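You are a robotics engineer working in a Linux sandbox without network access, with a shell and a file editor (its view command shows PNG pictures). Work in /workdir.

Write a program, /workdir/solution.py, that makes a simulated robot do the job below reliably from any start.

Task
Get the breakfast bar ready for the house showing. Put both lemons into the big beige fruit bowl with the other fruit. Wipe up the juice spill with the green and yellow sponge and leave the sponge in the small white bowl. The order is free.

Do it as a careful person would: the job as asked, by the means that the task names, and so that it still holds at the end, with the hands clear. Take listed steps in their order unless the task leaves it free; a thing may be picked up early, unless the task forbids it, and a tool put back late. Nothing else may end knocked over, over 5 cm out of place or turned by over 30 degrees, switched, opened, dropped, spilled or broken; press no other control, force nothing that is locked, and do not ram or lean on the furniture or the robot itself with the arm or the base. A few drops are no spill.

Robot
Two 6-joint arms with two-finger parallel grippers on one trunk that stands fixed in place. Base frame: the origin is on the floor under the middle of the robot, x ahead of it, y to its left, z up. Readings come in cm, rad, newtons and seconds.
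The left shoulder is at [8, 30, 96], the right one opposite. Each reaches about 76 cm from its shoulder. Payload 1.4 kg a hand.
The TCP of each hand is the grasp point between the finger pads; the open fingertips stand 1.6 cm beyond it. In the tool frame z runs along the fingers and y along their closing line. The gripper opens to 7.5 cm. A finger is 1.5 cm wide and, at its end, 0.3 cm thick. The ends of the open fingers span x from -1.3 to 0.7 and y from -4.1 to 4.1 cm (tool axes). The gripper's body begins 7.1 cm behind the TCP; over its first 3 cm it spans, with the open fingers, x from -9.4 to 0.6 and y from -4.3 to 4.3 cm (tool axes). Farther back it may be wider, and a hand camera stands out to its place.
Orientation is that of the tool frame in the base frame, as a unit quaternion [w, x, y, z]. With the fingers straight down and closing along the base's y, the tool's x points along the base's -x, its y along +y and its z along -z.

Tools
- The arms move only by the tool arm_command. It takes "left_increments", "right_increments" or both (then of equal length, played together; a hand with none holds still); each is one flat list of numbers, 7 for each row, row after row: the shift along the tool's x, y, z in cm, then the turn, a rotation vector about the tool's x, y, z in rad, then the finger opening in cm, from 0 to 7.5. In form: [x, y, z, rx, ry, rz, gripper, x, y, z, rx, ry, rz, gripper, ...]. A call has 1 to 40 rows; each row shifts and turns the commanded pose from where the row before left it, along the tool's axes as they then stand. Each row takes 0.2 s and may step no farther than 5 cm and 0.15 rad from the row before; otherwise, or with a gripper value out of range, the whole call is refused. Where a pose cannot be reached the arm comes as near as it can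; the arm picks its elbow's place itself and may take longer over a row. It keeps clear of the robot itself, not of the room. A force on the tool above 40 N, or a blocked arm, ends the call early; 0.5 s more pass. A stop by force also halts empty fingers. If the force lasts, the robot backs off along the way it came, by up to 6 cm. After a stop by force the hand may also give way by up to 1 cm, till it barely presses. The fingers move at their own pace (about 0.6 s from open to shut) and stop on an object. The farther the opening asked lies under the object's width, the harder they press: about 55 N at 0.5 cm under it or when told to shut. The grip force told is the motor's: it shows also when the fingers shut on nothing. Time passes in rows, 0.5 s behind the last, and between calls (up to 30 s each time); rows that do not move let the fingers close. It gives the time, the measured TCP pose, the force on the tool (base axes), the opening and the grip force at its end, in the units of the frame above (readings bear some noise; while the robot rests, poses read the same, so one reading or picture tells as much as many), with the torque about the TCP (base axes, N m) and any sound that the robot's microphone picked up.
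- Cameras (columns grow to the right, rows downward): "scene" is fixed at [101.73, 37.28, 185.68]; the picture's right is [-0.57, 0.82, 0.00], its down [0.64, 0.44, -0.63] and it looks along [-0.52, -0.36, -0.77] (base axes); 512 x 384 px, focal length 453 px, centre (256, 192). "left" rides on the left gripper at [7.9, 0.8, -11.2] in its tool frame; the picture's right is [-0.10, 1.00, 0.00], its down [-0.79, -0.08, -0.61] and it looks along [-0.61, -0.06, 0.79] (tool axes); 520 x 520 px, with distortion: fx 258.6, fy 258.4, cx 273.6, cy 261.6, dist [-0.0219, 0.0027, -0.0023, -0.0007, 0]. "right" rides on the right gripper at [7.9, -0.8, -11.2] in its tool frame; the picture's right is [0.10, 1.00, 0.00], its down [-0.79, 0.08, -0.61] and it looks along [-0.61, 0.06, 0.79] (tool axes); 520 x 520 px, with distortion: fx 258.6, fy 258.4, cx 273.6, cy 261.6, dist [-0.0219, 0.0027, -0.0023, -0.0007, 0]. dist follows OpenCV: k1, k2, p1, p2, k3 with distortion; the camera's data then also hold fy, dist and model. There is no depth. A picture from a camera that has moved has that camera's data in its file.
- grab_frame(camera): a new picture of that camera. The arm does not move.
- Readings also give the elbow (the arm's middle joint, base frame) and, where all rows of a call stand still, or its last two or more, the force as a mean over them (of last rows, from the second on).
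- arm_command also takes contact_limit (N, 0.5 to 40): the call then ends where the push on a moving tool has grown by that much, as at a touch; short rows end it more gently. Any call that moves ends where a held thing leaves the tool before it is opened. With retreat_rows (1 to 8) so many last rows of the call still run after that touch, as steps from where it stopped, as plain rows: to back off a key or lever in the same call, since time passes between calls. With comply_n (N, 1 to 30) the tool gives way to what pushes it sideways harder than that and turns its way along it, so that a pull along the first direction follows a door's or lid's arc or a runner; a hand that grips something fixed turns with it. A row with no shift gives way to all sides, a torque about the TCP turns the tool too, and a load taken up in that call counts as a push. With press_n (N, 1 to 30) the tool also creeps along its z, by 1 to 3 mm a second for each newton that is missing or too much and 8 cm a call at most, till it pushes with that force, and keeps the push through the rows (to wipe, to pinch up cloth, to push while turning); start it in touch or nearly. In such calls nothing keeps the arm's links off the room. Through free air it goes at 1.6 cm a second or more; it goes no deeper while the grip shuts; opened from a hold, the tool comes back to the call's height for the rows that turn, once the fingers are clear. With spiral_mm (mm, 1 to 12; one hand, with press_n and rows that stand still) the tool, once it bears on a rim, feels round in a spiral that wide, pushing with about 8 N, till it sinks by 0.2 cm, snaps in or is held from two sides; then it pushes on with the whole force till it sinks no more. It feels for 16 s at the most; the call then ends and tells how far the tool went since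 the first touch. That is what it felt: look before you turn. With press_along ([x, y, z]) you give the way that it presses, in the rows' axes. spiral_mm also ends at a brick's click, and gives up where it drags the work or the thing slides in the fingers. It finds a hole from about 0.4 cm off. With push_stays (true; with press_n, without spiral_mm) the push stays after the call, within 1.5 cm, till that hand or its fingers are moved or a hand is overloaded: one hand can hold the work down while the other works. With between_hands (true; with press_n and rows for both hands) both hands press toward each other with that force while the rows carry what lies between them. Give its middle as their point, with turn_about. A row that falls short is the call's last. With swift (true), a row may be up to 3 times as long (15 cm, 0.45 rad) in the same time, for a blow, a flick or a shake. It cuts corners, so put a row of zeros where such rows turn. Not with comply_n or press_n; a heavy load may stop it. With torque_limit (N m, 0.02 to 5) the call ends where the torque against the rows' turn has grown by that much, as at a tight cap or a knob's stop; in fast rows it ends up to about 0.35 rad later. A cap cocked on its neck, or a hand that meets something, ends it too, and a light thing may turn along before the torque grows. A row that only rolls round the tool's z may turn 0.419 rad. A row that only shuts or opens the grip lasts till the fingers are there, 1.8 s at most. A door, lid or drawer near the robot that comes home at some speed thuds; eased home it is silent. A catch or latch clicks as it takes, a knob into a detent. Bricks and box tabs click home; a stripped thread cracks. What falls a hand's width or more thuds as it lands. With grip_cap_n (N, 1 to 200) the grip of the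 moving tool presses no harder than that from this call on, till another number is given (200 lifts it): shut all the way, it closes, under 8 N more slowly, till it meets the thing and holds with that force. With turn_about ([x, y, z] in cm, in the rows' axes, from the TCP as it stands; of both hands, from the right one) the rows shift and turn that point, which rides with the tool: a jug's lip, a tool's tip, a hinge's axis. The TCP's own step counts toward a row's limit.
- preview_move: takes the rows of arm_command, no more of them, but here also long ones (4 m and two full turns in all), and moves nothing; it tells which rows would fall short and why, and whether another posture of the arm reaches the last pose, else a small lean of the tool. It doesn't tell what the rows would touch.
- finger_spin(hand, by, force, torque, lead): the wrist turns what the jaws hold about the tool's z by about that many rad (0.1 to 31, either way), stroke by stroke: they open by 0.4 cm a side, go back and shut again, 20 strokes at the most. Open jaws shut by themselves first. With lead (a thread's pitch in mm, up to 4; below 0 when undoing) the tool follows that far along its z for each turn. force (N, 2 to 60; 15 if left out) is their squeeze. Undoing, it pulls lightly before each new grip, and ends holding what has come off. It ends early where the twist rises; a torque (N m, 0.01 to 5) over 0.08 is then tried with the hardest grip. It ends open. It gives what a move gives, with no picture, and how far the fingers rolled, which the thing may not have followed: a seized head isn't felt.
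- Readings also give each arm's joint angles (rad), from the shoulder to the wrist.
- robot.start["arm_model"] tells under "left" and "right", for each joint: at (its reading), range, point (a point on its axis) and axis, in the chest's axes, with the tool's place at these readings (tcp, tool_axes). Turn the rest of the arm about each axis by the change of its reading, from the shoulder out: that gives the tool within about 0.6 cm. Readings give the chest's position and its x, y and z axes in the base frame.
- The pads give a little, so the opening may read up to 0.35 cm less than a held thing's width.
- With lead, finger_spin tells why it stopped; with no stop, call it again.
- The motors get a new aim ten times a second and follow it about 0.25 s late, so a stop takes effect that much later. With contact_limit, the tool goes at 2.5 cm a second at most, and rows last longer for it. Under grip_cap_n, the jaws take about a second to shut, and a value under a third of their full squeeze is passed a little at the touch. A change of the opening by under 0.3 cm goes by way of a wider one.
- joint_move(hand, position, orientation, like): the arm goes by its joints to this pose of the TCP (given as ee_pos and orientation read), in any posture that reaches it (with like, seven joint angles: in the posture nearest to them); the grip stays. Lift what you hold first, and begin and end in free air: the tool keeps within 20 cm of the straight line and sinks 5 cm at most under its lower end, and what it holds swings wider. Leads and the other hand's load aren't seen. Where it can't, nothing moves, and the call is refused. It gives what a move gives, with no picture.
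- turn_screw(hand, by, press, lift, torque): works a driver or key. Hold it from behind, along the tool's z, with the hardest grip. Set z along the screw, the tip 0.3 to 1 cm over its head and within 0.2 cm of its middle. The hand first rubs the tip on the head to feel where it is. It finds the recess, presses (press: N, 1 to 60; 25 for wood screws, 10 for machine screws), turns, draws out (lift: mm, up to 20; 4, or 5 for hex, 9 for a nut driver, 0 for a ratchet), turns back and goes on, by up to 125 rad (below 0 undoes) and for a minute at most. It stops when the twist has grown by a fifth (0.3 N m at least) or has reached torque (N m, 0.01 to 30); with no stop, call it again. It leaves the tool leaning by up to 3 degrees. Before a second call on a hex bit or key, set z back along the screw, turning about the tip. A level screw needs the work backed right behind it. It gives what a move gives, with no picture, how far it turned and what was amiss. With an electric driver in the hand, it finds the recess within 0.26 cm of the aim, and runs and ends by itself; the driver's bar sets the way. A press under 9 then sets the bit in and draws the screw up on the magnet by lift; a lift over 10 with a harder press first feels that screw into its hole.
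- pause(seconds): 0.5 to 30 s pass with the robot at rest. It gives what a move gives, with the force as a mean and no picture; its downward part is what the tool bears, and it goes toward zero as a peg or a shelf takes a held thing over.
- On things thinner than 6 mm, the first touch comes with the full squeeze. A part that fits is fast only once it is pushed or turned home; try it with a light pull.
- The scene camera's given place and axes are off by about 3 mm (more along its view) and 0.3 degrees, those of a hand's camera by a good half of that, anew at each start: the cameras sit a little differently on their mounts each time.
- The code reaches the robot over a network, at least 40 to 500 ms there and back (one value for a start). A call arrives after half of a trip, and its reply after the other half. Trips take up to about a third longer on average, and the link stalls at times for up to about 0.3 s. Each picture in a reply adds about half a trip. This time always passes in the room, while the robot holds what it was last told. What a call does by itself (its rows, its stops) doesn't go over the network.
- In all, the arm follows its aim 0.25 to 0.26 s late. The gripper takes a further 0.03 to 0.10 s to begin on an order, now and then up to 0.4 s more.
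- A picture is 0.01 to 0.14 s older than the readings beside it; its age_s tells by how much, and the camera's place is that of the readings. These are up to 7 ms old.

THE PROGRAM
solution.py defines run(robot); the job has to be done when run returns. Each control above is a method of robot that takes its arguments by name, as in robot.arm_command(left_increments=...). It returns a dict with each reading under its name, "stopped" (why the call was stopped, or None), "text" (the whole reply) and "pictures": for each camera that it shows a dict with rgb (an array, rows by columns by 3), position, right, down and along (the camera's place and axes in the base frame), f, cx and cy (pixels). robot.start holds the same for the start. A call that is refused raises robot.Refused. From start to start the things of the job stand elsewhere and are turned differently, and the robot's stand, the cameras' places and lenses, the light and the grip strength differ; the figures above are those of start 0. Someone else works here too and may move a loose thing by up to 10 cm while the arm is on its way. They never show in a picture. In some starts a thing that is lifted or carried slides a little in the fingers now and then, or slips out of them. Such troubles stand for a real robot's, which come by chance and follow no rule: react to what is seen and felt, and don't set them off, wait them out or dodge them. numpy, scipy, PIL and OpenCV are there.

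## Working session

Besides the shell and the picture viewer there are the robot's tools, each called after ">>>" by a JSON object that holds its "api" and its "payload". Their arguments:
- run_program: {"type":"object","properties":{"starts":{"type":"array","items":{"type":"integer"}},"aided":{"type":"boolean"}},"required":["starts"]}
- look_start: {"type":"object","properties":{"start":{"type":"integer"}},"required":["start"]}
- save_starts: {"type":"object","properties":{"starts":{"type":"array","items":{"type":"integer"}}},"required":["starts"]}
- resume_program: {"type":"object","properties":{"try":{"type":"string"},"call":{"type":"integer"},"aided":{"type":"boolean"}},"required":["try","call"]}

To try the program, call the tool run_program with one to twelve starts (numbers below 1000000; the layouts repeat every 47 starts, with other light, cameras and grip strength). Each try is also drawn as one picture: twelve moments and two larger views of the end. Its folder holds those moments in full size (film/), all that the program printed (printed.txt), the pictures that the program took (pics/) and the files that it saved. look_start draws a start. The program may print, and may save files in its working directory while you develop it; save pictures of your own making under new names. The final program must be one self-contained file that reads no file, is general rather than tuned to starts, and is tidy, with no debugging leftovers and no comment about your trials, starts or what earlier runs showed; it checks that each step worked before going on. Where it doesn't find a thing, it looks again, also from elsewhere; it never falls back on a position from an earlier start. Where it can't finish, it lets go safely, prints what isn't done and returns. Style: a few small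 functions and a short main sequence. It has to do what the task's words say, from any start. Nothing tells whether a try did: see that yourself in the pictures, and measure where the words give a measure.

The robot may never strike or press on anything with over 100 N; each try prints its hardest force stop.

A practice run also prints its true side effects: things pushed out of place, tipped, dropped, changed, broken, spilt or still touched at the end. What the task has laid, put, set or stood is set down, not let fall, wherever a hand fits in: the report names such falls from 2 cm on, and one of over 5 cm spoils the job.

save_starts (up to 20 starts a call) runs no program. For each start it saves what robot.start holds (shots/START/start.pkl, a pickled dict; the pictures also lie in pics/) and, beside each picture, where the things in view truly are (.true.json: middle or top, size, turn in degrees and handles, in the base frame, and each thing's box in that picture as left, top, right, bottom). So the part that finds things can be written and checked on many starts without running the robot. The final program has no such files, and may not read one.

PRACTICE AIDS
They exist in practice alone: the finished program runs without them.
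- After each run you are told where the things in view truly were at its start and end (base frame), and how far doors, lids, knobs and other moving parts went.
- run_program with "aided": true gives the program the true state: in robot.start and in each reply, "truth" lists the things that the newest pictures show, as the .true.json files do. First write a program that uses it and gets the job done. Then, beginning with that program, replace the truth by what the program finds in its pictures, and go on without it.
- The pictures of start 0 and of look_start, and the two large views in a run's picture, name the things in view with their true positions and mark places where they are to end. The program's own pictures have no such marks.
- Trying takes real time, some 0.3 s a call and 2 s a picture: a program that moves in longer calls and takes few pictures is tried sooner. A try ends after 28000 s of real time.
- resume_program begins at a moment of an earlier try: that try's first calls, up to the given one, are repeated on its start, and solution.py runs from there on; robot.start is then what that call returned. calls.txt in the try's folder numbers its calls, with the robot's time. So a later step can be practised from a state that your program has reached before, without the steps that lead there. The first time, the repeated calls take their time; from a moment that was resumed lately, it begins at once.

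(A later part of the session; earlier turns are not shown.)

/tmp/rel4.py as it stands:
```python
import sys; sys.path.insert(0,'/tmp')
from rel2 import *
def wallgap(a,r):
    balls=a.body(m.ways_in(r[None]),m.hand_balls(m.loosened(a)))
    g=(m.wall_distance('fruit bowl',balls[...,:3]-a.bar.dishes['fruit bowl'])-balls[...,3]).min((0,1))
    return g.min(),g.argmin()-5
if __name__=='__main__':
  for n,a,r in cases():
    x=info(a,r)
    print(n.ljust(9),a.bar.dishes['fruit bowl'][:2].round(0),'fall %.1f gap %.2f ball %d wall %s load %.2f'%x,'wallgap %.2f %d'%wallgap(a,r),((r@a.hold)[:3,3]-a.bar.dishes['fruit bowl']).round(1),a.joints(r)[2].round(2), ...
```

```bash
cd /workdir; sed -n 659,740p dev/main.py; sed -n 786,913p dev/main.py; sed -n 984,1215p dev/main.py
```

```text
def find_dish(bar, views, name, within=np.inf):
    """Note where a dish stands, within a distance of its known place; give its foot as a list of one or none."""
    feet, known = bar_grid([0], 1.0), bar.dishes.get(name, np.inf)
    foot = find_rim(views, name, feet[norm(feet - known, axis=1) <= within], known)
    if foot is None:
        return []
    if norm(foot - known) > 2 or (len(views) > 2 and name != "fruit bowl"):  # few views or a wavy rim blur small shifts
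        bar.dishes[name] = foot
        if name == "fruit bowl":
            bar.fruit, bar.laid = bar.fruit[:0], []
    return [bar.dishes[name]]


def find_balls(bar, views, mask, middles, radius, least_score):
    """Middles of round things, picked from candidates by their colour and their outline in all views."""
    middles = middles[share(bar, views, mask, middles) > 0.6]
    votes, counts = np.zeros(len(middles)), 6
    for view in views:
        sight = unit(middles - view.eye)[:, None]
        across = unit(np.cross(sight, view.pose[:3, 0]))
        ring = radius * (RING[::2, :1] * across + RING[::2, 1:2] * np.cross(sight, across))
        outline, inner = middles[:, None] + ring, middles[:, None] + 0.8 * ring
        seen = view.sees(bar, outline)
        votes = votes + (seen * (view.edge_fit(outline) - 1.5 * ~view.at(view.masks[mask], inner))).sum(1)
        counts = counts + seen.sum(1)
    scores, found = votes / counts, []
    eyes = np.array([[view.eye] for view in views])
    unclaimed = np.array([view.sees(bar, middles) & view.at(view.masks[mask], middles) for view in views])
    while scores.max(initial=-np.inf) > least_score:
        found.append(middles[scores.argmax()])
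        note("ball", mask, found[-1], scores.max())
        unclaimed &= norm(np.cross(unit(middles - eyes), found[-1] - eyes), axis=-1) > 3.8
        scores[(norm(middles - found[-1], axis=1) < 1.7 * radius) | ~unclaimed.any(0)] = -np.inf
    return np.reshape(found, (-1, 3))


def fit_outline(bar, views, shape, guesses, play, others=(), tolerance=0.35):
    """The pose, near one of the guesses, at which a shape fills its outline in all views; or None.

    play is how freely it may shift and turn about its own axes; others are the middles of its likes.
    """
    middle, outlines = guesses[0][:3, 3], []
    for view in views:
        mask = view.masks[shape.name]
        pixels = np.argwhere(mask & ~ndimage.binary_erosion(mask) & (view.free > 0))[::2, ::-1].astype(float)
        rays = view.rays(pixels)
        misses = np.array([norm(np.cross(point - view.eye, rays), axis=1) for point in [middle, *others]])
        points = view.eye + rays * norm(middle - view.eye)
        keep = ((misses[0] < norm(shape.skin, axis=1).max() + 1.5) & (misses.argmin(0) == 0)
                & ~bar.hides(view.eye, points + 0.15 * (points - middle) * [1, 1, 0]))
        outlines.append((view, pixels[keep] @ RING[:, :2].T, (middle - view.eye) @ view.pose[:3, 2] / view.lens[0, 0]))
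    if sum(len(extents) for _, extents, _ in outlines) < 20:
        return None

    sight = unit(middle - views[0].eye) * (len(views) == 1)  # a single view tells little about depth

    def moved(x, guess):
        shift = guess[:3, :3] @ (x[:3] * play[:3])
        return pose(shift - sight * (shift @ sight)) @ guess @ pose([0, 0, 0], Rotation.from_rotvec(x[3:] * play[3:]).as_matrix())

    def misfit(x, guess):
        skin = placed(moved(x, guess), shape.skin)
        return np.concatenate([0.3 * x] + [scale * (0.5 + (extents - (view.project(skin) @ RING[:, :2].T).max(0)).max(1))
                                           for view, extents, scale in outlines])

    fits = [least_squares(misfit, np.zeros(6), args=(guess,), loss="soft_l1", f_scale=0.1, max_nfev=30) for guess in guesses]
    fit, guess = min(zip(fits, guesses), key=lambda pair: pair[0].cost)
    note("fit", shape.name, moved(fit.x, guess)[:3, 3], moved(fit.x, guess)[:3, 0], len(fit.fun), np.percentile(abs(fit.fun), [50, 70, 90]), fit.x * play)
    return moved(fit.x, guess) if np.percentile(abs(fit.fun), 70) < tolerance else None


def find_lemons(bar, views):
    """Poses of the lemons that lie on the counter or on the plate."""
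    middles = bar_grid([2.9, 3.6], 0.5)
    middles = find_balls(bar, views, "lemon", middles[~bar.inside("fruit bowl", middles + 2 * UP)], 3.0, 0.1)[:2]
    fits = [fit_outline(bar, views, lemon_shape(), pose(middle, turn("Z", [[0], [1], [2]])), [2, 2, 1, 0.01, 0.3, 2],
                        np.delete(middles, i, 0)) for i, middle in enumerate(middles)]
    return [pose(middle) if fit is None else fit for middle, fit in zip(middles, fits)]


def find_sponge(bar, views):
    """The pose of the sponge, on whichever side it lies on the counter or in the small bowl, as a list of one or none."""


def find(bar, views, name):
    """Note a thing where the pictures show it; give its places."""
    if name in WALLS:
        places = find_dish(bar, views, name)
    elif name in bar.loose:
        bar.loose[name] = (find_lemons if name == "lemon" else find_sponge)(bar, views)
        places = [at[:3, 3] for at in bar.loose[name]]
    else:
        bar.spill = densest(wet_points(bar, views, name), 12, 60)
        places = [bar.spill.mean(0)] if len(bar.spill) else []
        note("spill", len(bar.spill), places, np.ptp(bar.spill, axis=0) if places else "")
    bar.last_seen[name] = places
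    return places


def search(bar, name, count=2):
    """Pictures close on a thing: look where it was last seen or seems to be, then all over the bar."""
    elsewhere = sorted(grid([48, 68], span(50, 25), [TOP]), key=lambda point: norm(point - bar.arm.base))
    places, visited = [*bar.last_seen.get(name, []), *elsewhere], []
    while places:
        place = places.pop(0)
        if sum(norm(place - other) < 4 for other in visited) < 2:
            visited.append(place)
            views = bar.look_at(place + (0.6 * WALLS[name][-1, 1] * UP if name in WALLS else 0), count=count)
            found = find(bar, views, name)
            if any(norm(point - place) < 7 for point in found):
                return views
            places[:0] = found
    raise Missing(f"no {name} is to be seen")


def rest_heights(bar, points, radius, fruit):
    """Where a ball let down at each point first touches the fruit bowl or the fruit."""
    radii, heights = np.arange(0, WALLS["fruit bowl"][-1, 0], 0.1), np.arange(25, 0, -0.1)
    touching = wall_distance("fruit bowl", grid(radii, [0], heights)).reshape(len(radii), -1) < radius
    rest = TOP + np.interp(norm(points[:, :2] - bar.dishes["fruit bowl"][:2], axis=1), radii, heights[touching.argmax(1)])
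    for ball in fruit:
        room = (ball[3] + radius) ** 2 - norm(points[:, :2] - ball[:2], axis=1) ** 2
        rest = np.maximum(rest, np.where(room > 0, ball[2] + np.sqrt(room.clip(0)), 0))
    return np.c_[points[:, :2], rest]


def find_fruit(bar, views):
    """Note the fruit in the fruit bowl, each as first seen unless it has moved; give the number of lemons among it."""
    spots = bar.dishes["fruit bowl"] + grid(span(14, 0.4), span(14, 0.4), [0])
    spots = spots[norm(spots - bar.dishes["fruit bowl"], axis=1) < 14]
    layers = (rest_heights(bar, spots, LEMON_RADIUS, []) + np.arange(-0.5, 12, 0.5)[:, None, None] * UP).reshape(-1, 3)
    lemons = find_balls(bar, views, "lemon", layers[layers[:, 2] < TOP + 18], 3.0, 0.0)[:2]
    layers = (rest_heights(bar, spots, FRUIT_RADIUS, []) + span(0.7, 0.7)[:, None, None] * UP).reshape(-1, 3)
    layers = layers[(layers[:, 2] < TOP + 12) & (cdist(layers, lemons).min(1, initial=99) > 5.5)]
    others = find_balls(bar, views, "fruit", layers, FRUIT_RADIUS, 0.12)
    before = bar.fruit[bar.fruit[:, 3] == FRUIT_RADIUS, :3]
    new = others[cdist(others, before).min(1, initial=99) > 4]
    kept = before[cdist(before, np.vstack([new, lemons])).min(1, initial=99) > 5]
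    bar.fruit = np.vstack([np.insert(np.vstack([new, kept]), 3, FRUIT_RADIUS, 1), np.insert(lemons, 3, 3.3, 1)])
    return len(lemons)


def count_lemons(bar):
    """The number of lemons in the fruit bowl; where a laid one is missed, look closer and keep its place free."""
    count = find_fruit(bar, search(bar, "fruit bowl"))
    for place in bar.laid:
        if count < len(bar.laid):
            count = find_fruit(bar, bar.look_at(place, radius=3))
    if count < len(bar.laid):
        bar.fruit = np.vstack([bar.fruit, np.insert(bar.laid, 3, LEMON_RADIUS, 1)])
    return count


# ---------------------------------------------------------------- planning

def roomiest(arm, poses, costs, opening, trouble, load=None):
    """Of tool poses with their costs, the best that the hand can go into and out of."""
    order = cheapest(costs + barred(~arm.reaches(poses) | ~arm.reaches(backed(poses, 7))), trouble)
    totals = np.full(len(poses), np.inf)
    for part in np.array_split(order, len(order) // 1000 + 1)[:40]:
        if costs[part[0]] < totals.min():
            ways = ways_in(poses[part])
            gaps = arm.bar.clearance(arm.body(ways, hand_balls(opening))).min(0)
            totals[part] = costs[part] + 3 * lack(gaps, 1) ** 2 + barred(gaps < -0.4)
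            if load is not None:
                gaps = arm.bar.clearance(placed(ways, load)).min(0)
                totals[part] += 5 * lack(gaps, 0) ** 2 + barred(gaps < -0.5)
    best = cheapest(totals, trouble)[0]
    note("plan", costs[best], totals[best], poses[best, :3, 3], "y", poses[best, :3, 1], "z", poses[best, :3, 2], "gap", arm.bar.clearance(placed(poses[best], hand_balls(opening))))
    return poses[best]


def lemon_grasp(arm, lemon):
    """The grasp across a lemon's waist that has the most room; nearer the fingertips if that spares a stretched elbow."""
    depths = np.array([0, -0.5])
    poses = pose(lemon[:3, 3], arm.attitudes(lemon[:3, 3], 0.1))[:, None] @ pose(grid([0.3], [0], depths))
    closing, q = poses[..., :3, 1], arm.joints(poses)
    costs = (12 * (closing @ lemon[:3, 0]) ** 2 + 6 * closing[..., 2] ** 2 + 2 * (poses[..., 2, 2] + 0.85) ** 2
             + 0.1 * q[..., 5] ** 2 + 40 * lack(q[..., 2], 0.9) ** 2 - depths)
    return roomiest(arm, poses[costs < 8], costs[costs < 8], OPEN, "there is no way to grip the lemon")


def fruit_hollows(bar):
    """The places below the bowl's rim where a lemon would come to rest: wide dips, and narrow ones between two fruits."""
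    steps = span(14.5, 0.25)
    rests = rest_heights(bar, bar.dishes["fruit bowl"] + grid(steps, steps, [0]), LEMON_RADIUS, bar.fruit)
    heights = rests[:, 2].reshape(len(steps), -1)
    wide, narrow = ((heights == ndimage.minimum_filter(heights, size)).ravel() for size in (17, 9))
    touched = (cdist(rests, bar.fruit[:, :3]) < bar.fruit[:, 3] + LEMON_RADIUS + 0.6).sum(1)
    return rests[(wide | narrow & (touched > 1)) & (rests[:, 2] < TOP + 15.2)]


def lemon_release(arm):
    """The tool pose that brings the held lemon as deep into a low hollow as the hand fits."""
    hollows = fruit_hollows(arm.bar)
    hollows = hollows[np.argsort(norm(hollows - arm.base, axis=1))[:8]]
    note("hollows", (hollows - arm.bar.dishes["fruit bowl"]).round(1).tolist())

    def best_of(aims, attitudes):
        poses = pose(aims[:, None], attitudes) @ pose(-arm.hold[:3, 3])
        costs = ((0.26 * cdist(aims, hollows) ** 3 + 0.25 * (hollows[:, 2] - TOP - 11) ** 2).min(1, keepdims=True)
                 + 1.5 * poses[..., 2, 1] ** 2 + 0.75 * (poses[..., 2, :3] @ arm.hold[:3, 0]) ** 2)
        level = abs(poses[..., 2, 1]) < 0.6
        return roomiest(arm, poses[level], costs[level], loosened(arm), "there is no room in the fruit bowl", arm.load())

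    shifts, nudges = grid(span(0.8, 0.8), span(0.8, 0.8), [0.1, 0.6, 1.1, 1.6, 2.2, 3]), grid(*3 * [span(1, 0.5)])
    rough = best_of(np.vstack(hollows[:, None] + shifts), arm.attitudes(arm.bar.dishes["fruit bowl"], 0.25))
    return best_of((rough @ arm.hold)[:3, 3] + 0.6 * (nudges - UP), rough[:3, :3] @ turn("XYZ", 0.15 * nudges))


def loosened(arm):
    """The opening that just frees the held thing."""
    return min(OPEN, arm.opening + (1.2 if arm.held.name == "lemon" else 3.5))


# ---------------------------------------------------------------- taking and setting down

def check_bowls(arm, view):
    """Trouble if a hand's picture and the scene camera show that a bowl has been moved."""
    bar = arm.bar
    views = [view.blank_out(placed(arm.tool(), arm.load())), bar.scene_view()]
    for name, foot in list(bar.dishes.items()):
        if name != "plate" and find_dish(bar, views, name, within=13) and norm(bar.dishes[name] - foot) > 2:
            bar.last_seen[name] = [bar.dishes[name]]
            raise Trouble(f"the {name} is no longer where it was")


def approach(arm, goal):
    """Stop short of a pose, and check from there how the load sits and where the bowls stand."""
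    stops = np.array([backed(goal, distance) for distance in (7, 10)])
    gaps = arm.bar.clearance(arm.body(stops))
    arm.travel(stops[(gaps.clip(0, 3) * arm.reaches(stops)).argmax()])
    view = arm.look()
    if arm.held:
        seen = fit_outline(arm.bar, [view], arm.held, [arm.tool() @ arm.hold], [0.5, 0.5, 0.5, 0.01, 0.05, 0.05], tolerance=0.17)
        if seen is not None:
            note("hold", arm.hold[:3, 3], (np.linalg.inv(arm.tool()) @ seen)[:3, 3])
            arm.hold[[0, 2], 3] = (np.linalg.inv(arm.tool()) @ seen)[[0, 2], 3]
    check_bowls(arm, view)
    return view


def squared(hold):
    """A thing's pose in the tool frame once the pads have centred it and set it square."""
    return pose(hold[:3, 3] * [1, 0, 1], turn("Y", np.arctan2(hold[0, 2], hold[2, 2])))


def take(arm, shape, thing, grasp, play):
    """Come up to a thing, aim again by the hand camera, grip it and lift it."""
    others = [other[:3, 3] for other in arm.bar.loose[shape.name]]
    arm.bar.last_seen[shape.name] = [thing[:3, 3], *others]
    arm.bar.use(arm)
    for distance in (3.2, 0):
        view = approach(arm, grasp) if distance else arm.look()
        seen = fit_outline(arm.bar, [view], shape, [thing], play, others)
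        if seen is None or norm((seen - thing)[:3, 3]) > 1.5:
            raise Trouble(f"the {shape.name} is no longer where it was")
        thing, grasp = seen, pose((seen - thing)[:3, 3]) @ grasp
        if arm.reach(backed(grasp, distance), limit=2.5) > 1.1:
            raise Trouble(f"the hand is held up on its way to the {shape.name}")
    arm.set_grip(shape.grip)
    if not arm.gripping:
        arm.set_grip(OPEN)
        raise Trouble(f"the fingers missed the {shape.name}")
    arm.held, arm.hold, arm.taken_at = shape, squared(np.linalg.inv(arm.tool()) @ thing), grasp
    arm.bar.last_seen[shape.name] = others
    arm.reach(backed(grasp, 7))


def take_lemon(bar):
    """Pick up the nearest lemon that a hand can grip."""
    find(bar, search(bar, "lemon", 3), "plate")
    lemons = bar.loose["lemon"]
    choices = [(arm, lemon) for arm in bar.arms for lemon in lemons]
    for arm, lemon in sorted(choices, key=lambda choice: norm(choice[1][:3, 3] - choice[0].base)):
        bar.loose["lemon"] = [other for other in lemons if other is not lemon]
        try:
            grasp = lemon_grasp(arm, lemon)
        except Trouble:
            continue
        return take(arm, bar.shapes["lemon"], lemon, grasp, [0.3, 0.3, 0.3, 0.01, 0.02, 0.02])
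    raise Trouble("neither hand can grip the lemon")


def take_sponge(bar):
    search(bar, "sponge")
    sponge = bar.loose["sponge"].pop()
    goal = bar.spill.mean(0) if len(bar.spill) else bar.dishes["small bowl"]
    arm = min(bar.arms, key=lambda arm: max(norm(goal - arm.base), norm(sponge[:3, 3] - arm.base)))
    take(arm, bar.shapes["sponge"], sponge, sponge_grasp(arm, sponge), [0.3, 0.3, 0.3, 0.003, 0.003, 0.02])


def set_down(arm, release):
    """Lower the held thing in short, watched steps to where a tool pose was to bring it, let go and draw back."""
    planned = arm.hold[:3, 3].copy()
    approach(arm, release)
    release = release @ pose(planned - arm.hold[:3, 3])
    for distance in (7, 5.5, 4, 2.5):
        miss = arm.reach(backed(release, distance))
        check_bowls(arm, arm.look())
        if miss > max(1.5, 5.5 - distance):
            raise Trouble(f"the {arm.held.name} is held up on its way down")
    arm.reach(release, limit=1.8, step=0.5)
    opening, arm.held = loosened(arm), None
    arm.set_grip(opening)
    arm.draw_back(backed(release, 7))
    arm.set_grip(OPEN)


def give_up_poor_hold(arm, cost):
    """If another hold would wipe at a much lower cost, lay the sponge down to be taken anew."""
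    holds, costs = sponge_holds(arm)
    if cost >= costs.min() + POOR_HOLD:
        rest = sponge_rest(arm, holds[costs.argmin()])
        set_down(arm, rest)
        arm.bar.last_seen["sponge"] = [rest[:3, 3]]
        raise Trouble("the spill cannot be reached with this hold")


def wipe(arm, depth):
    """Lead the held sponge over the spill and back again; the soft arm presses it by aiming a depth too low."""
    path, cost = strokes(arm, arm.hold)
    note("strokes", np.arccos(-arm.hold[2, 2]), cost, path[0, :3, 1], str((placed(path, arm.hold[None, :3, 3])[:, 0, :2] - arm.bar.spill.mean(0)[:2]).round(1).tolist()).replace(" ", ""))
    if cost >= POOR_HOLD:
        give_up_poor_hold(arm, cost)
    first = arm.bar.clearance(arm.body(ways_in(path)), floor=False).min(0).clip(max=2.5).argmax()
    start, pressed = path[first], pose(-depth * UP) @ [*path[first:], *path[::-1], *path[:first + 1]]
    approach(arm, start)
    arm.reach(backed(start, 2))
    check_bowls(arm, arm.look())
    arm.bar.wiped.append(arm.bar.spill)
    arm.follow(arm.joints(np.array([start, *pressed, start, backed(start, 7)])), step=1.2)


# ---------------------------------------------------------------- the job
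# Each step looks at how things stand, and either says that it is done or does one round of work.

def get_ready(bar):
    """Raise the hands, calibrate each on its side of the fruit bowl, and note what stands where."""
    find(bar, [bar.scene], "fruit bowl")
    for arm in bar.arms:
        arm.rise()
    if not find(bar, [bar.scene, bar.scene_view()], "fruit bowl"):
        search(bar, "fruit bowl")
    views = []
    for arm in bar.arms:
        bar.use(arm)
        views += arm.look_at(bar.dishes["fruit bowl"] + [-8, 30 * arm.side, 0], 12, 3)
    views.append(bar.scene_view())
    for name in ("small bowl", "plate", "lemon", "sponge", "spill"):
        find(bar, views, name)
    if not all(arm.calibrated for arm in bar.arms):
        raise Trouble("a hand camera cannot make out the counter")
    if "small bowl" not in bar.dishes:
        with suppress(Missing):
            search(bar, "small bowl")
    bar.floor = TOP
    return True


def put_away_lemons(bar):
    count = count_lemons(bar)
    if not bar.arm.held:
        if count == 2 and not any(find(bar, bar.look_at(place), "lemon") for place in bar.last_seen["lemon"]):
            return True
        take_lemon(bar)
    release = lemon_release(bar.arm)
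    set_down(bar.arm, release)
    bar.laid = [(release @ bar.arm.hold)[:3, 3], *bar.laid[:1]]
    return False


def wipe_up_spill(bar):
    if bar.wiped:
        bar.spill = juice_left(bar)
        if len(bar.spill) < (4 if len(bar.wiped) > 1 else 1):
            return True
    elif not bar.arm.held:
        search(bar, "spill")
    search(bar, "small bowl")
    if not bar.arm.held:
        take_sponge(bar)
    wipe(bar.arm, min(1.2 + len(bar.wiped), 3.5))
    return False


def put_away_sponge(bar):
    bar.spill = bar.spill[:0]
    views = search(bar, "small bowl")
    if not bar.arm.held:
        if any(bar.inside("small bowl", place) and place[2] < TOP + 7 for place in find(bar, views, "sponge")):
            return True
        take_sponge(bar)
    set_down(bar.arm, sponge_release(bar.arm))
    return False


def free_hands(bar):
    """Put back what a hand still holds, and draw both hands away from the things."""
    if bar.arm.held:
        set_down(bar.arm, bar.arm.taken_at)
    for arm in bar.arms:
        arm.park()
    return True


def persist(bar, step, rounds=12):
    """Repeat a step till it is done; after trouble the working hand first backs off."""
    troubled = False
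    while rounds > 0:
        rounds -= 1
        try:
            note("=====", step.__name__)
            if troubled:
                troubled = False
                with suppress(Trouble):
                    bar.arm.back_off()
            if step(bar):
                return True
        except (Trouble, bar.robot.Refused, ValueError, LookupError, cv2.error) as trouble:
            print("Trouble:", trouble)
            note("" if isinstance(trouble, Trouble) else __import__("traceback").format_exc())
            troubled = True
            rounds -= 4 if isinstance(trouble, Missing) else 0
    return False


def run(robot):
    bar = Bar(robot)
    ready = persist(bar, get_ready, 3)
    lemons = ready and persist(bar, put_away_lemons)
    free = persist(bar, free_hands, 3)
    spill = ready and free and persist(bar, wipe_up_spill)
    sponge = ready and free and persist(bar, put_away_sponge)
    free = persist(bar, free_hands, 3)
    parts = {"both lemons in the fruit bowl": lemons, "spill wiped up": spill,
             "sponge in the small bowl": sponge, "hands clear": free}
    for part, done in parts.items():
        print("Done:" if done else "NOT DONE:", part)
```

```bash
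cd /workdir; cat /tmp/rel6.py; head -60 runs/060_start893090/printed.txt | cut -c1-260; grep -E "Trouble|NOT DONE|Done|plan |hold" runs/060_start893090/printed.txt | cut -c1-200; for d in runs/060_*; do echo $d; grep -E "hollows" $d/printed.txt | head -2; done
```

```text
import sys; sys.path.insert(0,'/tmp')
from rel4 import *
from scipy.spatial.distance import cdist
def stats(a,r):
    b=a.bar; H=m.placed(m.ways_in(r[None]),m.hand_balls(m.loosened(a))).reshape(-1,4); Ld=m.placed(m.ways_in(r[None]),a.load()).reshape(-1,4)
    fg=lambda B:(cdist(B[:,:3],b.fruit[:,:3])-B[:,3:]-b.fruit[:,3]).min()
    return info(a,r)[0],wallgap(a,r)[0],fg(H),fg(Ld),(m.wall_distance('fruit bowl',Ld[:,:3]-b.dishes['fruit bowl'])-Ld[:,3]).min()
def report(tag,S):
    S=np.array(S); print(tag,len(S),*['\n   '+k+' '+str(np.percentile(S[:,i],[0,10,25,50,75,90,100])) for i,k in enumerate(('fall ','wall ','fruit','loadf','loadw'))])
if __name__=='__main__':
    C=[c for c in cases() if c[1].bar.dishes['fruit bowl'][0]>60]
    if sys.argv[1]=='log': report('logged',[stats(a,r) for n,a,r in C]); sys.exit()
    soft=float(sys.argv[1]); c0=m.Bar.clearance
    def cl(s,balls,floor=True):
        f=s.fruit
        if balls.shape[-2]>3: s.fruit=f-[0,0,0,soft]
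        try: return c0(s,balls,floor)
        finally: s.fruit=f
    m.Bar.clearance=cl; S=[]
    for n,a,r in C:
        try: S.append(stats(a,m.lemon_release(a)))
        except m.Trouble: print(n,'no room')
    report(soft,S)
    ===== get_ready
    dish fruit bowl [71.91 -4.17 92.5 ] 0.79 1
#1 preview_move every row is in reach
#2 r n=7 t=2.5 [30.81, -29.76, 103.21] F[2.9, 0.6, -0.1] o=7.51 g=0.1 
    q [0.01 0.01 1.6  1.44 0.   0.  ] true [ 30.81 -29.75 103.23] lag [ 0.01  0.02 -0.27]
#3 preview_move every row is in reach
#4 l n=6 t=4.3 [39.91, 29.78, 102.81] F[-2.1, 0.4, -3.8] o=7.51 g=0.0 
    q [-0.    0.28  1.3   1.38 -0.    0.  ] true [ 39.91  29.8  102.81] lag [-0.11 -0.02 -0.69]
#5 grab_frame {'camera': 'scene'}
    dish fruit bowl [71.89 -4.15 92.5 ] 1.05 2
    look [ 63.91 -34.17  92.5 ] side [-0.7  -0.2   0.68] -0.68
#6 r n=9 t=8.0 [49.76, -36.05, 110.45] F[-9.0, 1.4, -7.0] o=7.51 g=0.0 
    q [-0.06  0.36  0.98  1.24 -0.01  0.82] true [ 49.72 -36.05 110.46] lag [-0.36 -0.15  0.76]
#7 pause t=9.1 o=7.51 g=0.0 o=7.51 g=0.1
#8 grab_frame {'camera': 'right'}
    calib 110 0.81 1.22
    calib 126 0.68 1.17
    jump [-0.18  0.17 -0.89] [0.1 0.3 0.2 3.  0.  2.7] [ 0.8  0.1 -0.1 -0.   0.   0. ] [0.01 0.01 0.   0.01 0.   0.01]
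    look [ 63.91 -34.17  92.5 ] side [-0.59  0.5   0.63] -0.63
#9 r n=16 t=15.2 [50.17, -26.98, 108.96] F[-6.1, -1.6, -5.8] o=7.51 g=0.1 
    q [ 0.1   0.4   0.95  1.36 -0.34 -1.33] true [ 49.56 -26.92 107.96] lag [ 0.17  0.03 -0.13]
#10 pause t=16.2 o=7.51 g=0.0 o=7.51 g=0.0
#11 grab_frame {'camera': 'right'}
    calib 115 0.54 1.51
    calib 120 0.49 1.55
    jump [ 0.2  -0.32  0.14] [ 0.2  0.1  0.2  3.2 -0.1  2.6] [ 1.  -0.1 -0.2 -0.1  0.1  0. ] [-0.07  0.   -0.02 -0.11 -0.1  -0.  ]
    look [ 63.91 -34.17  92.5 ] side [-0.39 -0.01  0.92] -0.3
#12 r n=9 t=21.5 [55.53, -39.18, 114.15] F[0.5, -0.3, 0.8] o=7.51 g=0.0 
    q [-0.41  0.44  0.96  1.1   0.47 -1.7 ] true [ 55.64 -38.77 113.01] lag [-0.23 -0.    0.  ]
#13 pause t=22.6 o=7.51 g=0.1 o=7.51 g=0.0
#14 grab_frame {'camera': 'right'}
    calib 167 0.44 0.68
    calib 167 0.31 0.59
    jump [ 0.08 -0.02 -0.02] [ 0.3  0.   0.2  3.3 -0.3  2.5] [ 1.1 -0.2 -0.2 -0.   0.1  0. ] [-0.01  0.02 -0.   -0.06 -0.06 -0.03]
#15 r n=16 t=30.0 [31.56, -36.44, 113.69] F[2.7, -2.8, 5.3] o=7.51 g=0.1 
    q [-0.26 -0.24  1.44  1.34  0.02 -0.  ] true [ 31.32 -36.42 112.86] lag [ 0.47 -0.04  0.02]
    look [63.91 25.83 92.5 ] side [-0.73  0.05  0.68] -0.68
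#16 l n=6 t=32.2 [50.08, 25.66, 111.49] F[-6.8, -1.7, -5.3] o=7.51 g=0.1 
    q [ 0.04  0.55  0.62  1.44 -0.33  0.16] true [ 50.08  25.71 111.46] lag [-0.58 -0.04  0.78]
#17 pause t=33.3 o=7.51 g=0.0 o=7.51 g=0.1
#18 grab_frame {'camera': 'left'}
    calib 124 0.86 2.22
    calib 104 0.51 2.16
    jump [-0.4  -0.55  1.36] [ 0.2 -0.3 -0.2 -5.8  1.4 -1.2] [-2.8 -1.2 -0.2  0.  -0.   0. ] [ 0.01 -0.01 -0.   -0.02  0.04 -0.01]
    look [63.91 25.83 92.5 ] side [-0.44  0.65  0.62] -0.62
#19 l n=12 t=37.8 [56.51, 38.06, 107.2] F[0.6, -0.4, 0.6] o=7.51 g=0.0 
    q [ 0.24  0.8   0.38  1.51 -0.5  -1.35] true [ 55.81  37.97 108.46] lag [-0.15 -0.05 -1.19]
#20 pause t=38.9 o=7.51 g=0.1 o=7.51 g=0.1
#21 grab_frame {'camera': 'left'}
    calib 42 0.99 2.55
    calib 62 1.11 3.3
    jump [0.81 0.03 0.27] [ 0.4 -1.  -0.2 -5.6  1.3 -1.6] [-2.4 -1.5 -0.3  0.1  0.1  0. ] [ 0.02 -0.15 -0.11 -0.26 -0.05 -0.13]
    look [63.91 25.83 92.5 ] side [-0.6  -0.5   0.62] -0.59
#22 l n=22 t=46.5 [51.3, 18.86, 108.12] F[-6.5, 2.8, -5.3] o=7.51 g=0.0 
    q [-0.28  0.56  0.73  1.44  0.37  1.32] true [ 50.93  17.58 109.89] lag [-0.33  0.06  1.23]
#23 pause t=47.6 o=7.51 g=0.0 o=7.51 g=0.1
#24 grab_frame {'camera': 'left'}
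    calib 66 0.72 1.05
    calib 66 0.67 1.0
    jump [-0.09  0.25 -0.03] [ 0.4 -1.2 -0.2 -5.5  1.2 -1.4] [-2.4 -1.3 -0.5  0.   0.1  0.1] [0.07 0.01 0.01 0.01 0.05 0.05]
    plan 0.28 0.49 [60.03 28.48 95.95] y [0.01 0.99 0.14] z [ 0.81  0.08 -0.58] gap 0.73
Trouble: there is no room in the fruit bowl
Trouble: there is no room in the fruit bowl
Trouble: there is no room in the fruit bowl
Trouble: there is no room in the fruit bowl
Trouble: there is no room in the fruit bowl
Trouble: there is no room in the fruit bowl
Trouble: there is no room in the fruit bowl
Trouble: there is no room in the fruit bowl
Trouble: there is no room in the fruit bowl
Trouble: there is no room in the fruit bowl
Trouble: there is no room in the fruit bowl
Trouble: there is no room in the fruit bowl
    plan 5.65 5.78 [ 50.19 -33.8   94.96] y [0.98 0.18 0.07] z [ 0.18 -0.76 -0.63] gap 0.79
    hold [ 0.85 -0.    0.53] [ 1.48 -0.32  0.93]
    plan 0.98 0.98 [ 57.29 -52.61  98.22] y [0.4  0.92 0.  ] z [ 0.72 -0.32 -0.62] gap 1.14
    hold [ 1.48 -0.    0.93] [1.07 0.27 0.69]
NOT DONE: both lemons in the fruit bowl
Done: spill wiped up
Done: sponge in the small bowl
Done: hands clear
runs/060_start146260
    hollows [[-10.5, 7.5, 12.2], [-12.0, -1.8, 10.9], [2.0, 10.2, 8.4], [0.0, 0.0, 10.0], [-3.8, -11.5, 11.0], [9.8, -0.2, 7.9], [7.2, -7.0, 8.1]]
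    hollows [[-7.5, 11.8, 14.5], [-12.0, -1.8, 10.9], [2.0, 10.2, 8.4], [0.0, 0.0, 10.0], [-3.8, -11.5, 11.0], [9.8, -0.2, 7.9], [7.2, -7.0, 8.1]]
runs/060_start282092
    hollows [[-9.8, 7.8, 11.4], [-11.8, -1.2, 10.4], [3.0, 10.5, 9.1], [0.5, 0.3, 10.3], [-3.5, -11.5, 10.8], [10.2, -0.5, 8.3], [7.8, -6.5, 8.1]]
    hollows [[-11.8, -1.2, 10.4], [-6.2, 12.5, 14.7], [3.0, 10.5, 9.1], [0.5, 0.3, 10.3], [-3.5, -11.5, 10.8], [10.2, -0.5, 8.3], [7.8, -6.5, 8.1]]
runs/060_start423090
    hollows [[-10.2, 7.0, 11.6], [-12.2, -1.8, 11.2], [2.0, 10.0, 8.2], [0.5, 0.2, 10.4], [0.5, -3.3, 10.8], [-4.0, -11.5, 11.0], [9.5, -1.0, 7.8], [7.2, -6.8, 7.9]]
    hollows [[-7.2, 11.5, 13.6], [-12.2, -1.8, 11.2], [2.0, 10.0, 8.2], [0.5, 0.2, 10.4], [0.5, -3.3, 10.8], [-4.0, -11.5, 11.0], [9.5, -1.0, 7.8], [7.2, -6.8, 7.9]]
runs/060_start752092
    hollows [[-9.5, 7.5, 11.0], [-11.8, -1.5, 10.5], [-2.5, -2.2, 4.3], [-2.5, -2.5, 4.3], [-2.2, -2.0, 4.3], [-2.2, -2.2, 4.3], [-2.2, -2.5, 4.3], [-2.2, -2.8, 4.3]]
    hollows [[-11.8, -1.5, 10.5], [-6.0, 12.5, 14.4], [-2.5, -2.2, 4.3], [-2.5, -2.5, 4.3], [-2.2, -2.0, 4.3], [-2.2, -2.2, 4.3], [-2.2, -2.5, 4.3], [-2.2, -2.8, 4.3]]
runs/060_start893090
    hollows [[-6.5, 3.2, 5.9], [-0.5, 3.2, 9.3], [3.0, 10.5, 9.4], [0.8, -2.5, 11.5], [-2.8, -11.8, 11.0], [10.0, -0.2, 8.0], [8.0, -6.5, 8.5], [8.5, -6.0, 8.5]]
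    hollows [[-9.5, -0.5, 7.5], [-0.5, 3.2, 9.3], [3.0, 10.5, 9.4], [0.8, -2.5, 11.5], [-2.8, -11.8, 11.0], [10.0, -0.2, 8.0], [8.0, -6.5, 8.5], [8.5, -6.0, 8.5]]
runs/060_start99260
    hollows [[-10.2, 7.5, 11.8], [-11.8, -1.5, 10.6], [2.2, 10.5, 8.9], [1.0, 6.0, 11.3], [0.0, 0.0, 10.1], [-3.2, -11.2, 10.3], [10.2, 0.0, 8.2], [8.0, -6.2, 8.2]]
    hollows [[-6.5, 12.5, 14.7], [-11.8, -1.5, 10.6], [2.2, 10.5, 8.9], [1.0, 6.0, 11.3], [0.0, 0.0, 10.1], [-3.2, -11.2, 10.3], [10.2, 0.0, 8.2], [8.0, -6.2, 8.2]]
```

```bash
cd /workdir; ls runs/060_start893090 runs/060_start893090/pics | head -60; grep -n -E "=====|grab_frame|ball fruit|dish fruit|hollows" runs/060_start893090/printed.txt | sed -n 1,70p | cut -c1-140; echo; for d in runs/060_start146260 runs/060_start423090; do grep -E "ball fruit|dish fruit" $d/printed.txt | head -12; done; cat dev/pics.py
```

```text
runs/060_start893090:
calls.txt
film
film.png
log.pkl
pics
printed.txt
solution.py

runs/060_start893090/pics:
000_left.json
000_left.png
000_right.json
000_right.png
000_scene.json
000_scene.png
005_scene.json
005_scene.png
008_right.json
008_right.png
012_right.json
012_right.png
016_right.json
016_right.png
021_left.json
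021_left.png
025_left.json
025_left.png
029_left.json
029_left.png
030_scene.json
030_scene.png
034_left.json
034_left.png
038_left.json
038_left.png
039_scene.json
039_scene.png
043_left.json
043_left.png
047_left.json
047_left.png
051_left.json
051_left.png
052_scene.json
052_scene.png
056_left.json
056_left.png
057_scene.json
057_scene.png
061_left.json
061_left.png
072_left.json
072_left.png
076_left.json
076_left.png
077_scene.json
077_scene.png
081_left.json
081_left.png
1:    ===== get_ready
2:    dish fruit bowl [71.91 -4.17 92.5 ] 0.79 1
9:#5 grab_frame {'camera': 'scene'}
10:    dish fruit bowl [71.89 -4.15 92.5 ] 1.05 2
15:#8 grab_frame {'camera': 'right'}
23:#11 grab_frame {'camera': 'right'}
31:#14 grab_frame {'camera': 'right'}
41:#18 grab_frame {'camera': 'left'}
49:#21 grab_frame {'camera': 'left'}
57:#24 grab_frame {'camera': 'left'}
61:#25 grab_frame {'camera': 'scene'}
70:    ===== put_away_lemons
75:#28 grab_frame {'camera': 'left'}
81:#31 grab_frame {'camera': 'left'}
83:#32 grab_frame {'camera': 'scene'}
84:    dish fruit bowl [72.23 -4.   92.5 ] 0.75 3
85:    ball fruit [ 65.11 -10.97 101.82] 0.46
86:    ball fruit [77.51  0.63 99.98] 0.28
87:    ball fruit [75.91 -6.17 98.37] 0.25
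88:    ball fruit [ 68.31   5.03 102.16] 0.22
89:    ball fruit [69.51 -6.17 98.3 ] 0.19
90:    ball fruit [ 73.51 -12.17 100.4 ] 0.18
95:#35 grab_frame {'camera': 'left'}
103:#38 grab_frame {'camera': 'left'}
111:#41 grab_frame {'camera': 'left'}
115:#42 grab_frame {'camera': 'scene'}
125:#45 grab_frame {'camera': 'left'}
127:#46 grab_frame {'camera': 'scene'}
128:    dish fruit bowl [71.89 -4.18 92.5 ] 0.96 2
136:#50 grab_frame {'camera': 'left'}
149:    hollows [[-6.5, 3.2, 5.9], [-0.5, 3.2, 9.3], [3.0, 10.5, 9.4], [0.8, -2.5, 11.5], [-2.8, -11.8, 11.0], [10.0, -0.2, 8.0], [8.0, -6.5
152:    ===== put_away_lemons
157:#59 grab_frame {'camera': 'left'}
163:#62 grab_frame {'camera': 'left'}
165:#63 grab_frame {'camera': 'scene'}
166:    dish fruit bowl [72.22 -4.47 92.5 ] 0.79 3
167:    ball fruit [ 73.51 -11.37  99.98] 0.25
168:    ball fruit [65.51  1.03 99.05] 0.24
169:    ball fruit [ 65.11 -10.97 101.82] 0.21
170:    ball fruit [76.31 -6.17 97.9 ] 0.14
171:    ball fruit [ 77.51   1.43 100.3 ] 0.12
172:    hollows [[-9.5, -0.5, 7.5], [-0.5, 3.2, 9.3], [3.0, 10.5, 9.4], [0.8, -2.5, 11.5], [-2.8, -11.8, 11.0], [10.0, -0.2, 8.0], [8.0, -6.
175:    ===== put_away_lemons
180:#66 grab_frame {'camera': 'left'}
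186:#69 grab_frame {'camera': 'left'}
188:#70 grab_frame {'camera': 'scene'}
189:    dish fruit bowl [72.09 -4.49 92.5 ] 0.8 3
190:    ball fruit [ 73.51 -11.37  99.98] 0.24
191:    ball fruit [75.91 -5.37 98.3 ] 0.18
192:    ball fruit [ 64.71 -10.57 101.83] 0.16
193:    ball fruit [65.11  0.23 99.7 ] 0.16
194:    ball fruit [77.91  1.43 99.71] 0.14
195:    hollows [[-9.5, -0.5, 7.5], [-0.5, 3.2, 9.3], [3.0, 10.5, 9.4], [0.8, -2.5, 11.5], [-2.8, -11.8, 11.0], [10.0, -0.2, 8.0], [8.0, -6.
198:    ===== put_away_lemons
203:#73 grab_frame {'camera': 'left'}
209:#76 grab_frame {'camera': 'left'}
211:#77 grab_frame {'camera': 'scene'}
212:    dish fruit bowl [72.11 -4.45 92.5 ] 0.8 3
213:    ball fruit [65.51  0.23 99.5 ] 0.18
214:    ball fruit [ 73.51 -11.37  99.98] 0.17
215:    ball fruit [77.91  1.43 99.71] 0.14
216:    ball fruit [ 65.91 -11.77 101.88] 0.14
217:    hollows [[-9.5, -0.5, 7.5], [-0.5, 3.2, 9.3], [3.0, 10.5, 9.4], [0.8, -2.5, 11.5], [-2.8, -11.8, 11.0], [10.0, -0.2, 8.0], [8.0, -6.
220:    ===== put_away_lemons
225:#80 grab_frame {'camera': 'left'}
231:#83 grab_frame {'camera': 'left'}
233:#84 grab_frame {'camera': 'scene'}
234:    dish fruit bowl [72.11 -4.45 92.5 ] 0.82 3
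235:    ball fruit [ 73.51 -11.37  99.98] 0.18
236:    ball fruit [65.51  0.23 99.5 ] 0.17

    dish fruit bowl [71.98 -4.1  92.5 ] 0.76 1
    dish fruit bowl [71.98 -4.11 92.5 ] 1.01 2
    dish fruit bowl [72.08 -4.15 92.5 ] 0.87 3
    ball fruit [ 63.98 -10.9  101.6 ] 0.56
    ball fruit [ 63.98  -1.3  100.68] 0.46
    ball fruit [77.58  0.7  99.98] 0.42
    ball fruit [ 67.58   4.7  102.08] 0.39
    ball fruit [67.98 -6.9  97.9 ] 0.38
    ball fruit [75.98 -6.1  97.67] 0.32
    ball fruit [ 72.78 -12.5   99.94] 0.3
    ball fruit [71.58 -0.5  96.9 ] 0.2
    dish fruit bowl [72.07 -4.03 92.5 ] 0.92 2
    dish fruit bowl [71.95 -4.84 92.5 ] 0.77 1
    dish fruit bowl [71.96 -4.87 92.5 ] 1.03 2
    dish fruit bowl [71.83 -5.34 92.5 ] 0.92 3
    ball fruit [ 67.55   3.16 101.33] 0.46
    ball fruit [ 63.95  -2.84 100.45] 0.38
    ball fruit [ 63.55 -11.64 102.11] 0.37
    ball fruit [75.55 -6.84 97.6 ] 0.33
    ball fruit [77.55 -0.44 99.82] 0.33
    ball fruit [ 72.75 -13.64  99.64] 0.32
    ball fruit [68.35 -7.24 98.3 ] 0.21
    ball fruit [70.35 -1.24 97.6 ] 0.19
    dish fruit bowl [71.99 -4.93 92.5 ] 0.92 2
"""pics.py RUN camera from to [cols size]: sheet of a run's saved pictures (works for the final build)."""
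import sys; sys.path.insert(0,'/workdir/dev')
from harvest import *
import glob,cv2,os
ims=[]
for f in sorted(glob.glob(f'/workdir/runs/{sys.argv[1]}/pics/*{sys.argv[2]}*.png')):
    n=int(os.path.basename(f)[:3])
    if int(sys.argv[3])<=n<=int(sys.argv[4]):
        p=cv2.imread(f)[...,::-1]; im=np.zeros((520,520,3),np.uint8); im[:p.shape[0],:p.shape[1]]=p
        cv2.putText(im,str(n),(5,30),0,1.1,(0,255,255),2); ims.append(im)
sheet(ims,int(sys.argv[5]) if len(sys.argv)>5 else 6,int(sys.argv[6]) if len(sys.argv)>6 else 300); print(len(ims))
```

```bash
cd /workdir; python dev/pics.py 060_start893090 "" 34 39 3 520; cp /tmp/m.png /tmp/m1.png; python dev/pics.py 060_start893090 "" 72 77 3 520; python -c "
import cv2,numpy as np
cv2.imwrite('/tmp/m.png',np.vstack([cv2.imread('/tmp/m1.png'),cv2.imread('/tmp/m.png')]))"; sed -n 192,272p dev/main.py; sed -n 616,658p dev/main.py
```

```text
3
3
class View:
    """A picture with its camera, its colour masks and its edges."""

    def __init__(self, picture):
        f = picture["f"]
        self.lens = np.array([[f, 0, picture["cx"]], [0, picture.get("fy", f), picture["cy"]], [0, 0, 1]])
        axes = np.array([picture["right"], picture["down"], picture["along"]]).T
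        self.pose = pose(picture["position"], Rotation.from_matrix(axes).as_matrix())
        self.rgb = cv2.undistort(picture["rgb"], self.lens, np.array(picture.get("dist", [0.0] * 5)))
        self.free = np.pad(np.ones(np.subtract(self.rgb.shape[:2], 4), np.uint8), 2)
        _, tint, light = cv2.split(cv2.cvtColor(self.rgb, cv2.COLOR_RGB2HSV))
        pale = tint <= max(70, np.percentile(tint, 60))
        grey = np.median(self.rgb[pale & (light >= np.median(light))], 0)
        even = cv2.GaussianBlur((self.rgb / np.maximum(grey, 1)).astype(np.float32), (0, 0), 0.7)
        self.masks = colour_masks(even)
        slope = (cv2.Sobel(even, -1, 1, 0) + 1j * cv2.Sobel(even, -1, 0, 1)) / 8
        self.edges = (ndimage.gaussian_filter((slope ** 2).sum(-1), 1)
                      / (ndimage.gaussian_filter((abs(slope) ** 2).sum(-1), 1) + 0.002))

    @property
    def eye(self):
        return self.pose[:3, 3]

    def project(self, points):
        seen = (points - self.eye) @ (self.pose[:3, :3] @ self.lens.T)
        return seen[..., :2] / np.maximum(seen[..., 2:], 1e-3)

    def rays(self, pixels):
        return unit(np.insert(pixels, 2, 1, -1) @ (self.pose[:3, :3] @ np.linalg.inv(self.lens)).T)

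    def on_counter(self, pixels):
        rays = self.rays(pixels)
        return self.eye + rays * (TOP - self.eye[2]) / np.minimum(rays[..., 2:], -1e-3)

    def at(self, image, points):
        """An image's values where the points appear; zero outside the picture."""
        pixels = np.rint(self.project(points)).astype(int)
        within = ((pixels >= 0) & (pixels < image.shape[1::-1])).all(-1)
        return image[pixels[..., 1] * within, pixels[..., 0] * within] * within

    def sees(self, bar, points):
        return (self.at(self.free, points) > 0) & ~bar.hides(self.eye, points)

    def blank_out(self, balls):
        depths = (balls[:, :3] - self.eye) @ self.pose[:3, 2]
        for pixel, radius, depth in zip(self.project(balls[:, :3]), balls[:, 3], depths):
            if depth > radius + 3.5:
                cv2.circle(self.free, pixel.astype(int).tolist(), int(self.lens[0, 0] * radius / depth) + 4, 0, -1)
        return self

    def edge_fit(self, curves):
        """For each point of closed curves, how well an edge runs along it (-1 to 1)."""
        pixels = self.project(curves) @ [1, 1j]
        heading = np.angle(np.roll(pixels, 1, -1) - np.roll(pixels, -1, -1))
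        return -(self.at(self.edges, curves) * np.exp(-2j * heading)).real


def colour_masks(even):
    """Masks of the things in a picture that is balanced on the grey of the room."""
    hue, tint, light = cv2.split(cv2.cvtColor(even, cv2.COLOR_RGB2HSV))

    def colour(first, last, least_tint, least_light):
        return (hue > first) & (hue < last) & (tint > least_tint) & (light > least_light)

    green = ndimage.binary_opening(colour(100, 175, 0.25, 0.15), iterations=2)
    sponge = ndimage.binary_propagation(green, mask=colour(42, 175, 0.25, 0.12) | colour(100, 175, 0.1, 0.3))
    yellow = ndimage.binary_opening(colour(42, 175, 0.35, 0.2))
    juice = ndimage.binary_dilation(colour(15, 38, 0.24, 0.3))
    warmth = ndimage.gaussian_filter(np.log((even[..., 0] + 0.1) / (even[..., 2] + 0.1)), 1.2)
    film = (warmth > 0.12) & (ndimage.white_tophat(warmth, 25) > 0.1)
    off_sponge = ~ndimage.binary_dilation(yellow, iterations=4)
    white = (ndimage.morphological_gradient(light, 5) < 0.12) & (tint < 0.2) & (light > 0.45)
    return {"sponge": ndimage.binary_fill_holes(sponge | yellow),
            "lemon": ndimage.binary_fill_holes(colour(39, 65, 0.4, 0.2) & ~sponge),
            "fruit": ndimage.binary_fill_holes(tint > 0.36),
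            "spill": juice & off_sponge, "smear": (juice | film) & off_sponge,
            "granite": (cv2.cornerMinEigenVal(light, 5) > 0.00015) & (tint < 0.15) & (light > 0.5),
            "glare": (light > 1.2) & (tint < 0.24),
            "fruit bowl": colour(0, 40, 0.06, 0.6), "small bowl": white | sponge | yellow, "plate": white}


# ---------------------------------------------------------------- finding things

def bar_grid(heights, step):
    return grid(np.arange(20, 95, step), span(85, step), np.add(TOP, heights))


def share(bar, views, mask, points):
    """Of the views that see each point, the share that shows it in a thing's colour."""
    hits = np.array([view.at(view.masks[mask], points) for view in views])
    result, some = np.zeros(points.shape[:-1]), hits.any(0)
    seen = np.array([view.sees(bar, points[some]) & ~view.at(view.masks["glare"] & ~view.masks[mask], points[some])
                     for view in views])
    result[some] = (hits[:, some] & seen).sum(0) / np.maximum(seen.sum(0), 1)
    return result


def densest(points, radius, least):
    """The points within a radius of where they lie densest; none if fewer than the least crowd there."""
    distances = cdist(points[::10], points)
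    crowds = (distances < 2.5).sum(1)
    return points[distances[crowds.argmax()] < radius] if crowds.max(initial=0) >= least else points[:0]


def find_rim(views, name, feet, known):
    """The foot of a dish whose rim shows as a round edge about its colour, or None; its known place is preferred."""
    radius, height = WALLS[name][-1]
    for _ in range(2):
        inner = feet[:, None] + 0.8 * radius * RING[::4] + height * UP
        colour = (sum(view.at(view.masks[name] & view.free, inner).sum(1) for view in views)
                  / (1 + sum(view.at(view.free, inner).sum(1) for view in views)))
        feet, colour = feet[colour > 0.25], colour[colour > 0.25]
        if not len(feet):
            return None
        rims = feet[:, None] + radius * RING + height * UP
        seen = np.array([view.at(view.free, rims) for view in views])
        scores = ((seen * [view.edge_fit(rims) for view in views]).sum((0, 2)) / (10 + seen.sum((0, 2)))
                  + 0.3 * colour + 0.2 * (norm(feet - known, axis=1) < 2))
        foot = np.average(feet, 0, lack(scores.max() - scores, 0.15) * (norm(feet - feet[scores.argmax()], axis=1) < 2.5))
        feet = (feet[np.argsort(scores)[-40:], None] + grid(span(0.6, 0.2), span(0.6, 0.2), [0])).reshape(-1, 3)
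    note("dish", name, foot, scores.max(), len(views))
    return foot if scores.max() > (0.6 if name == "fruit bowl" else 0.68) else None
```

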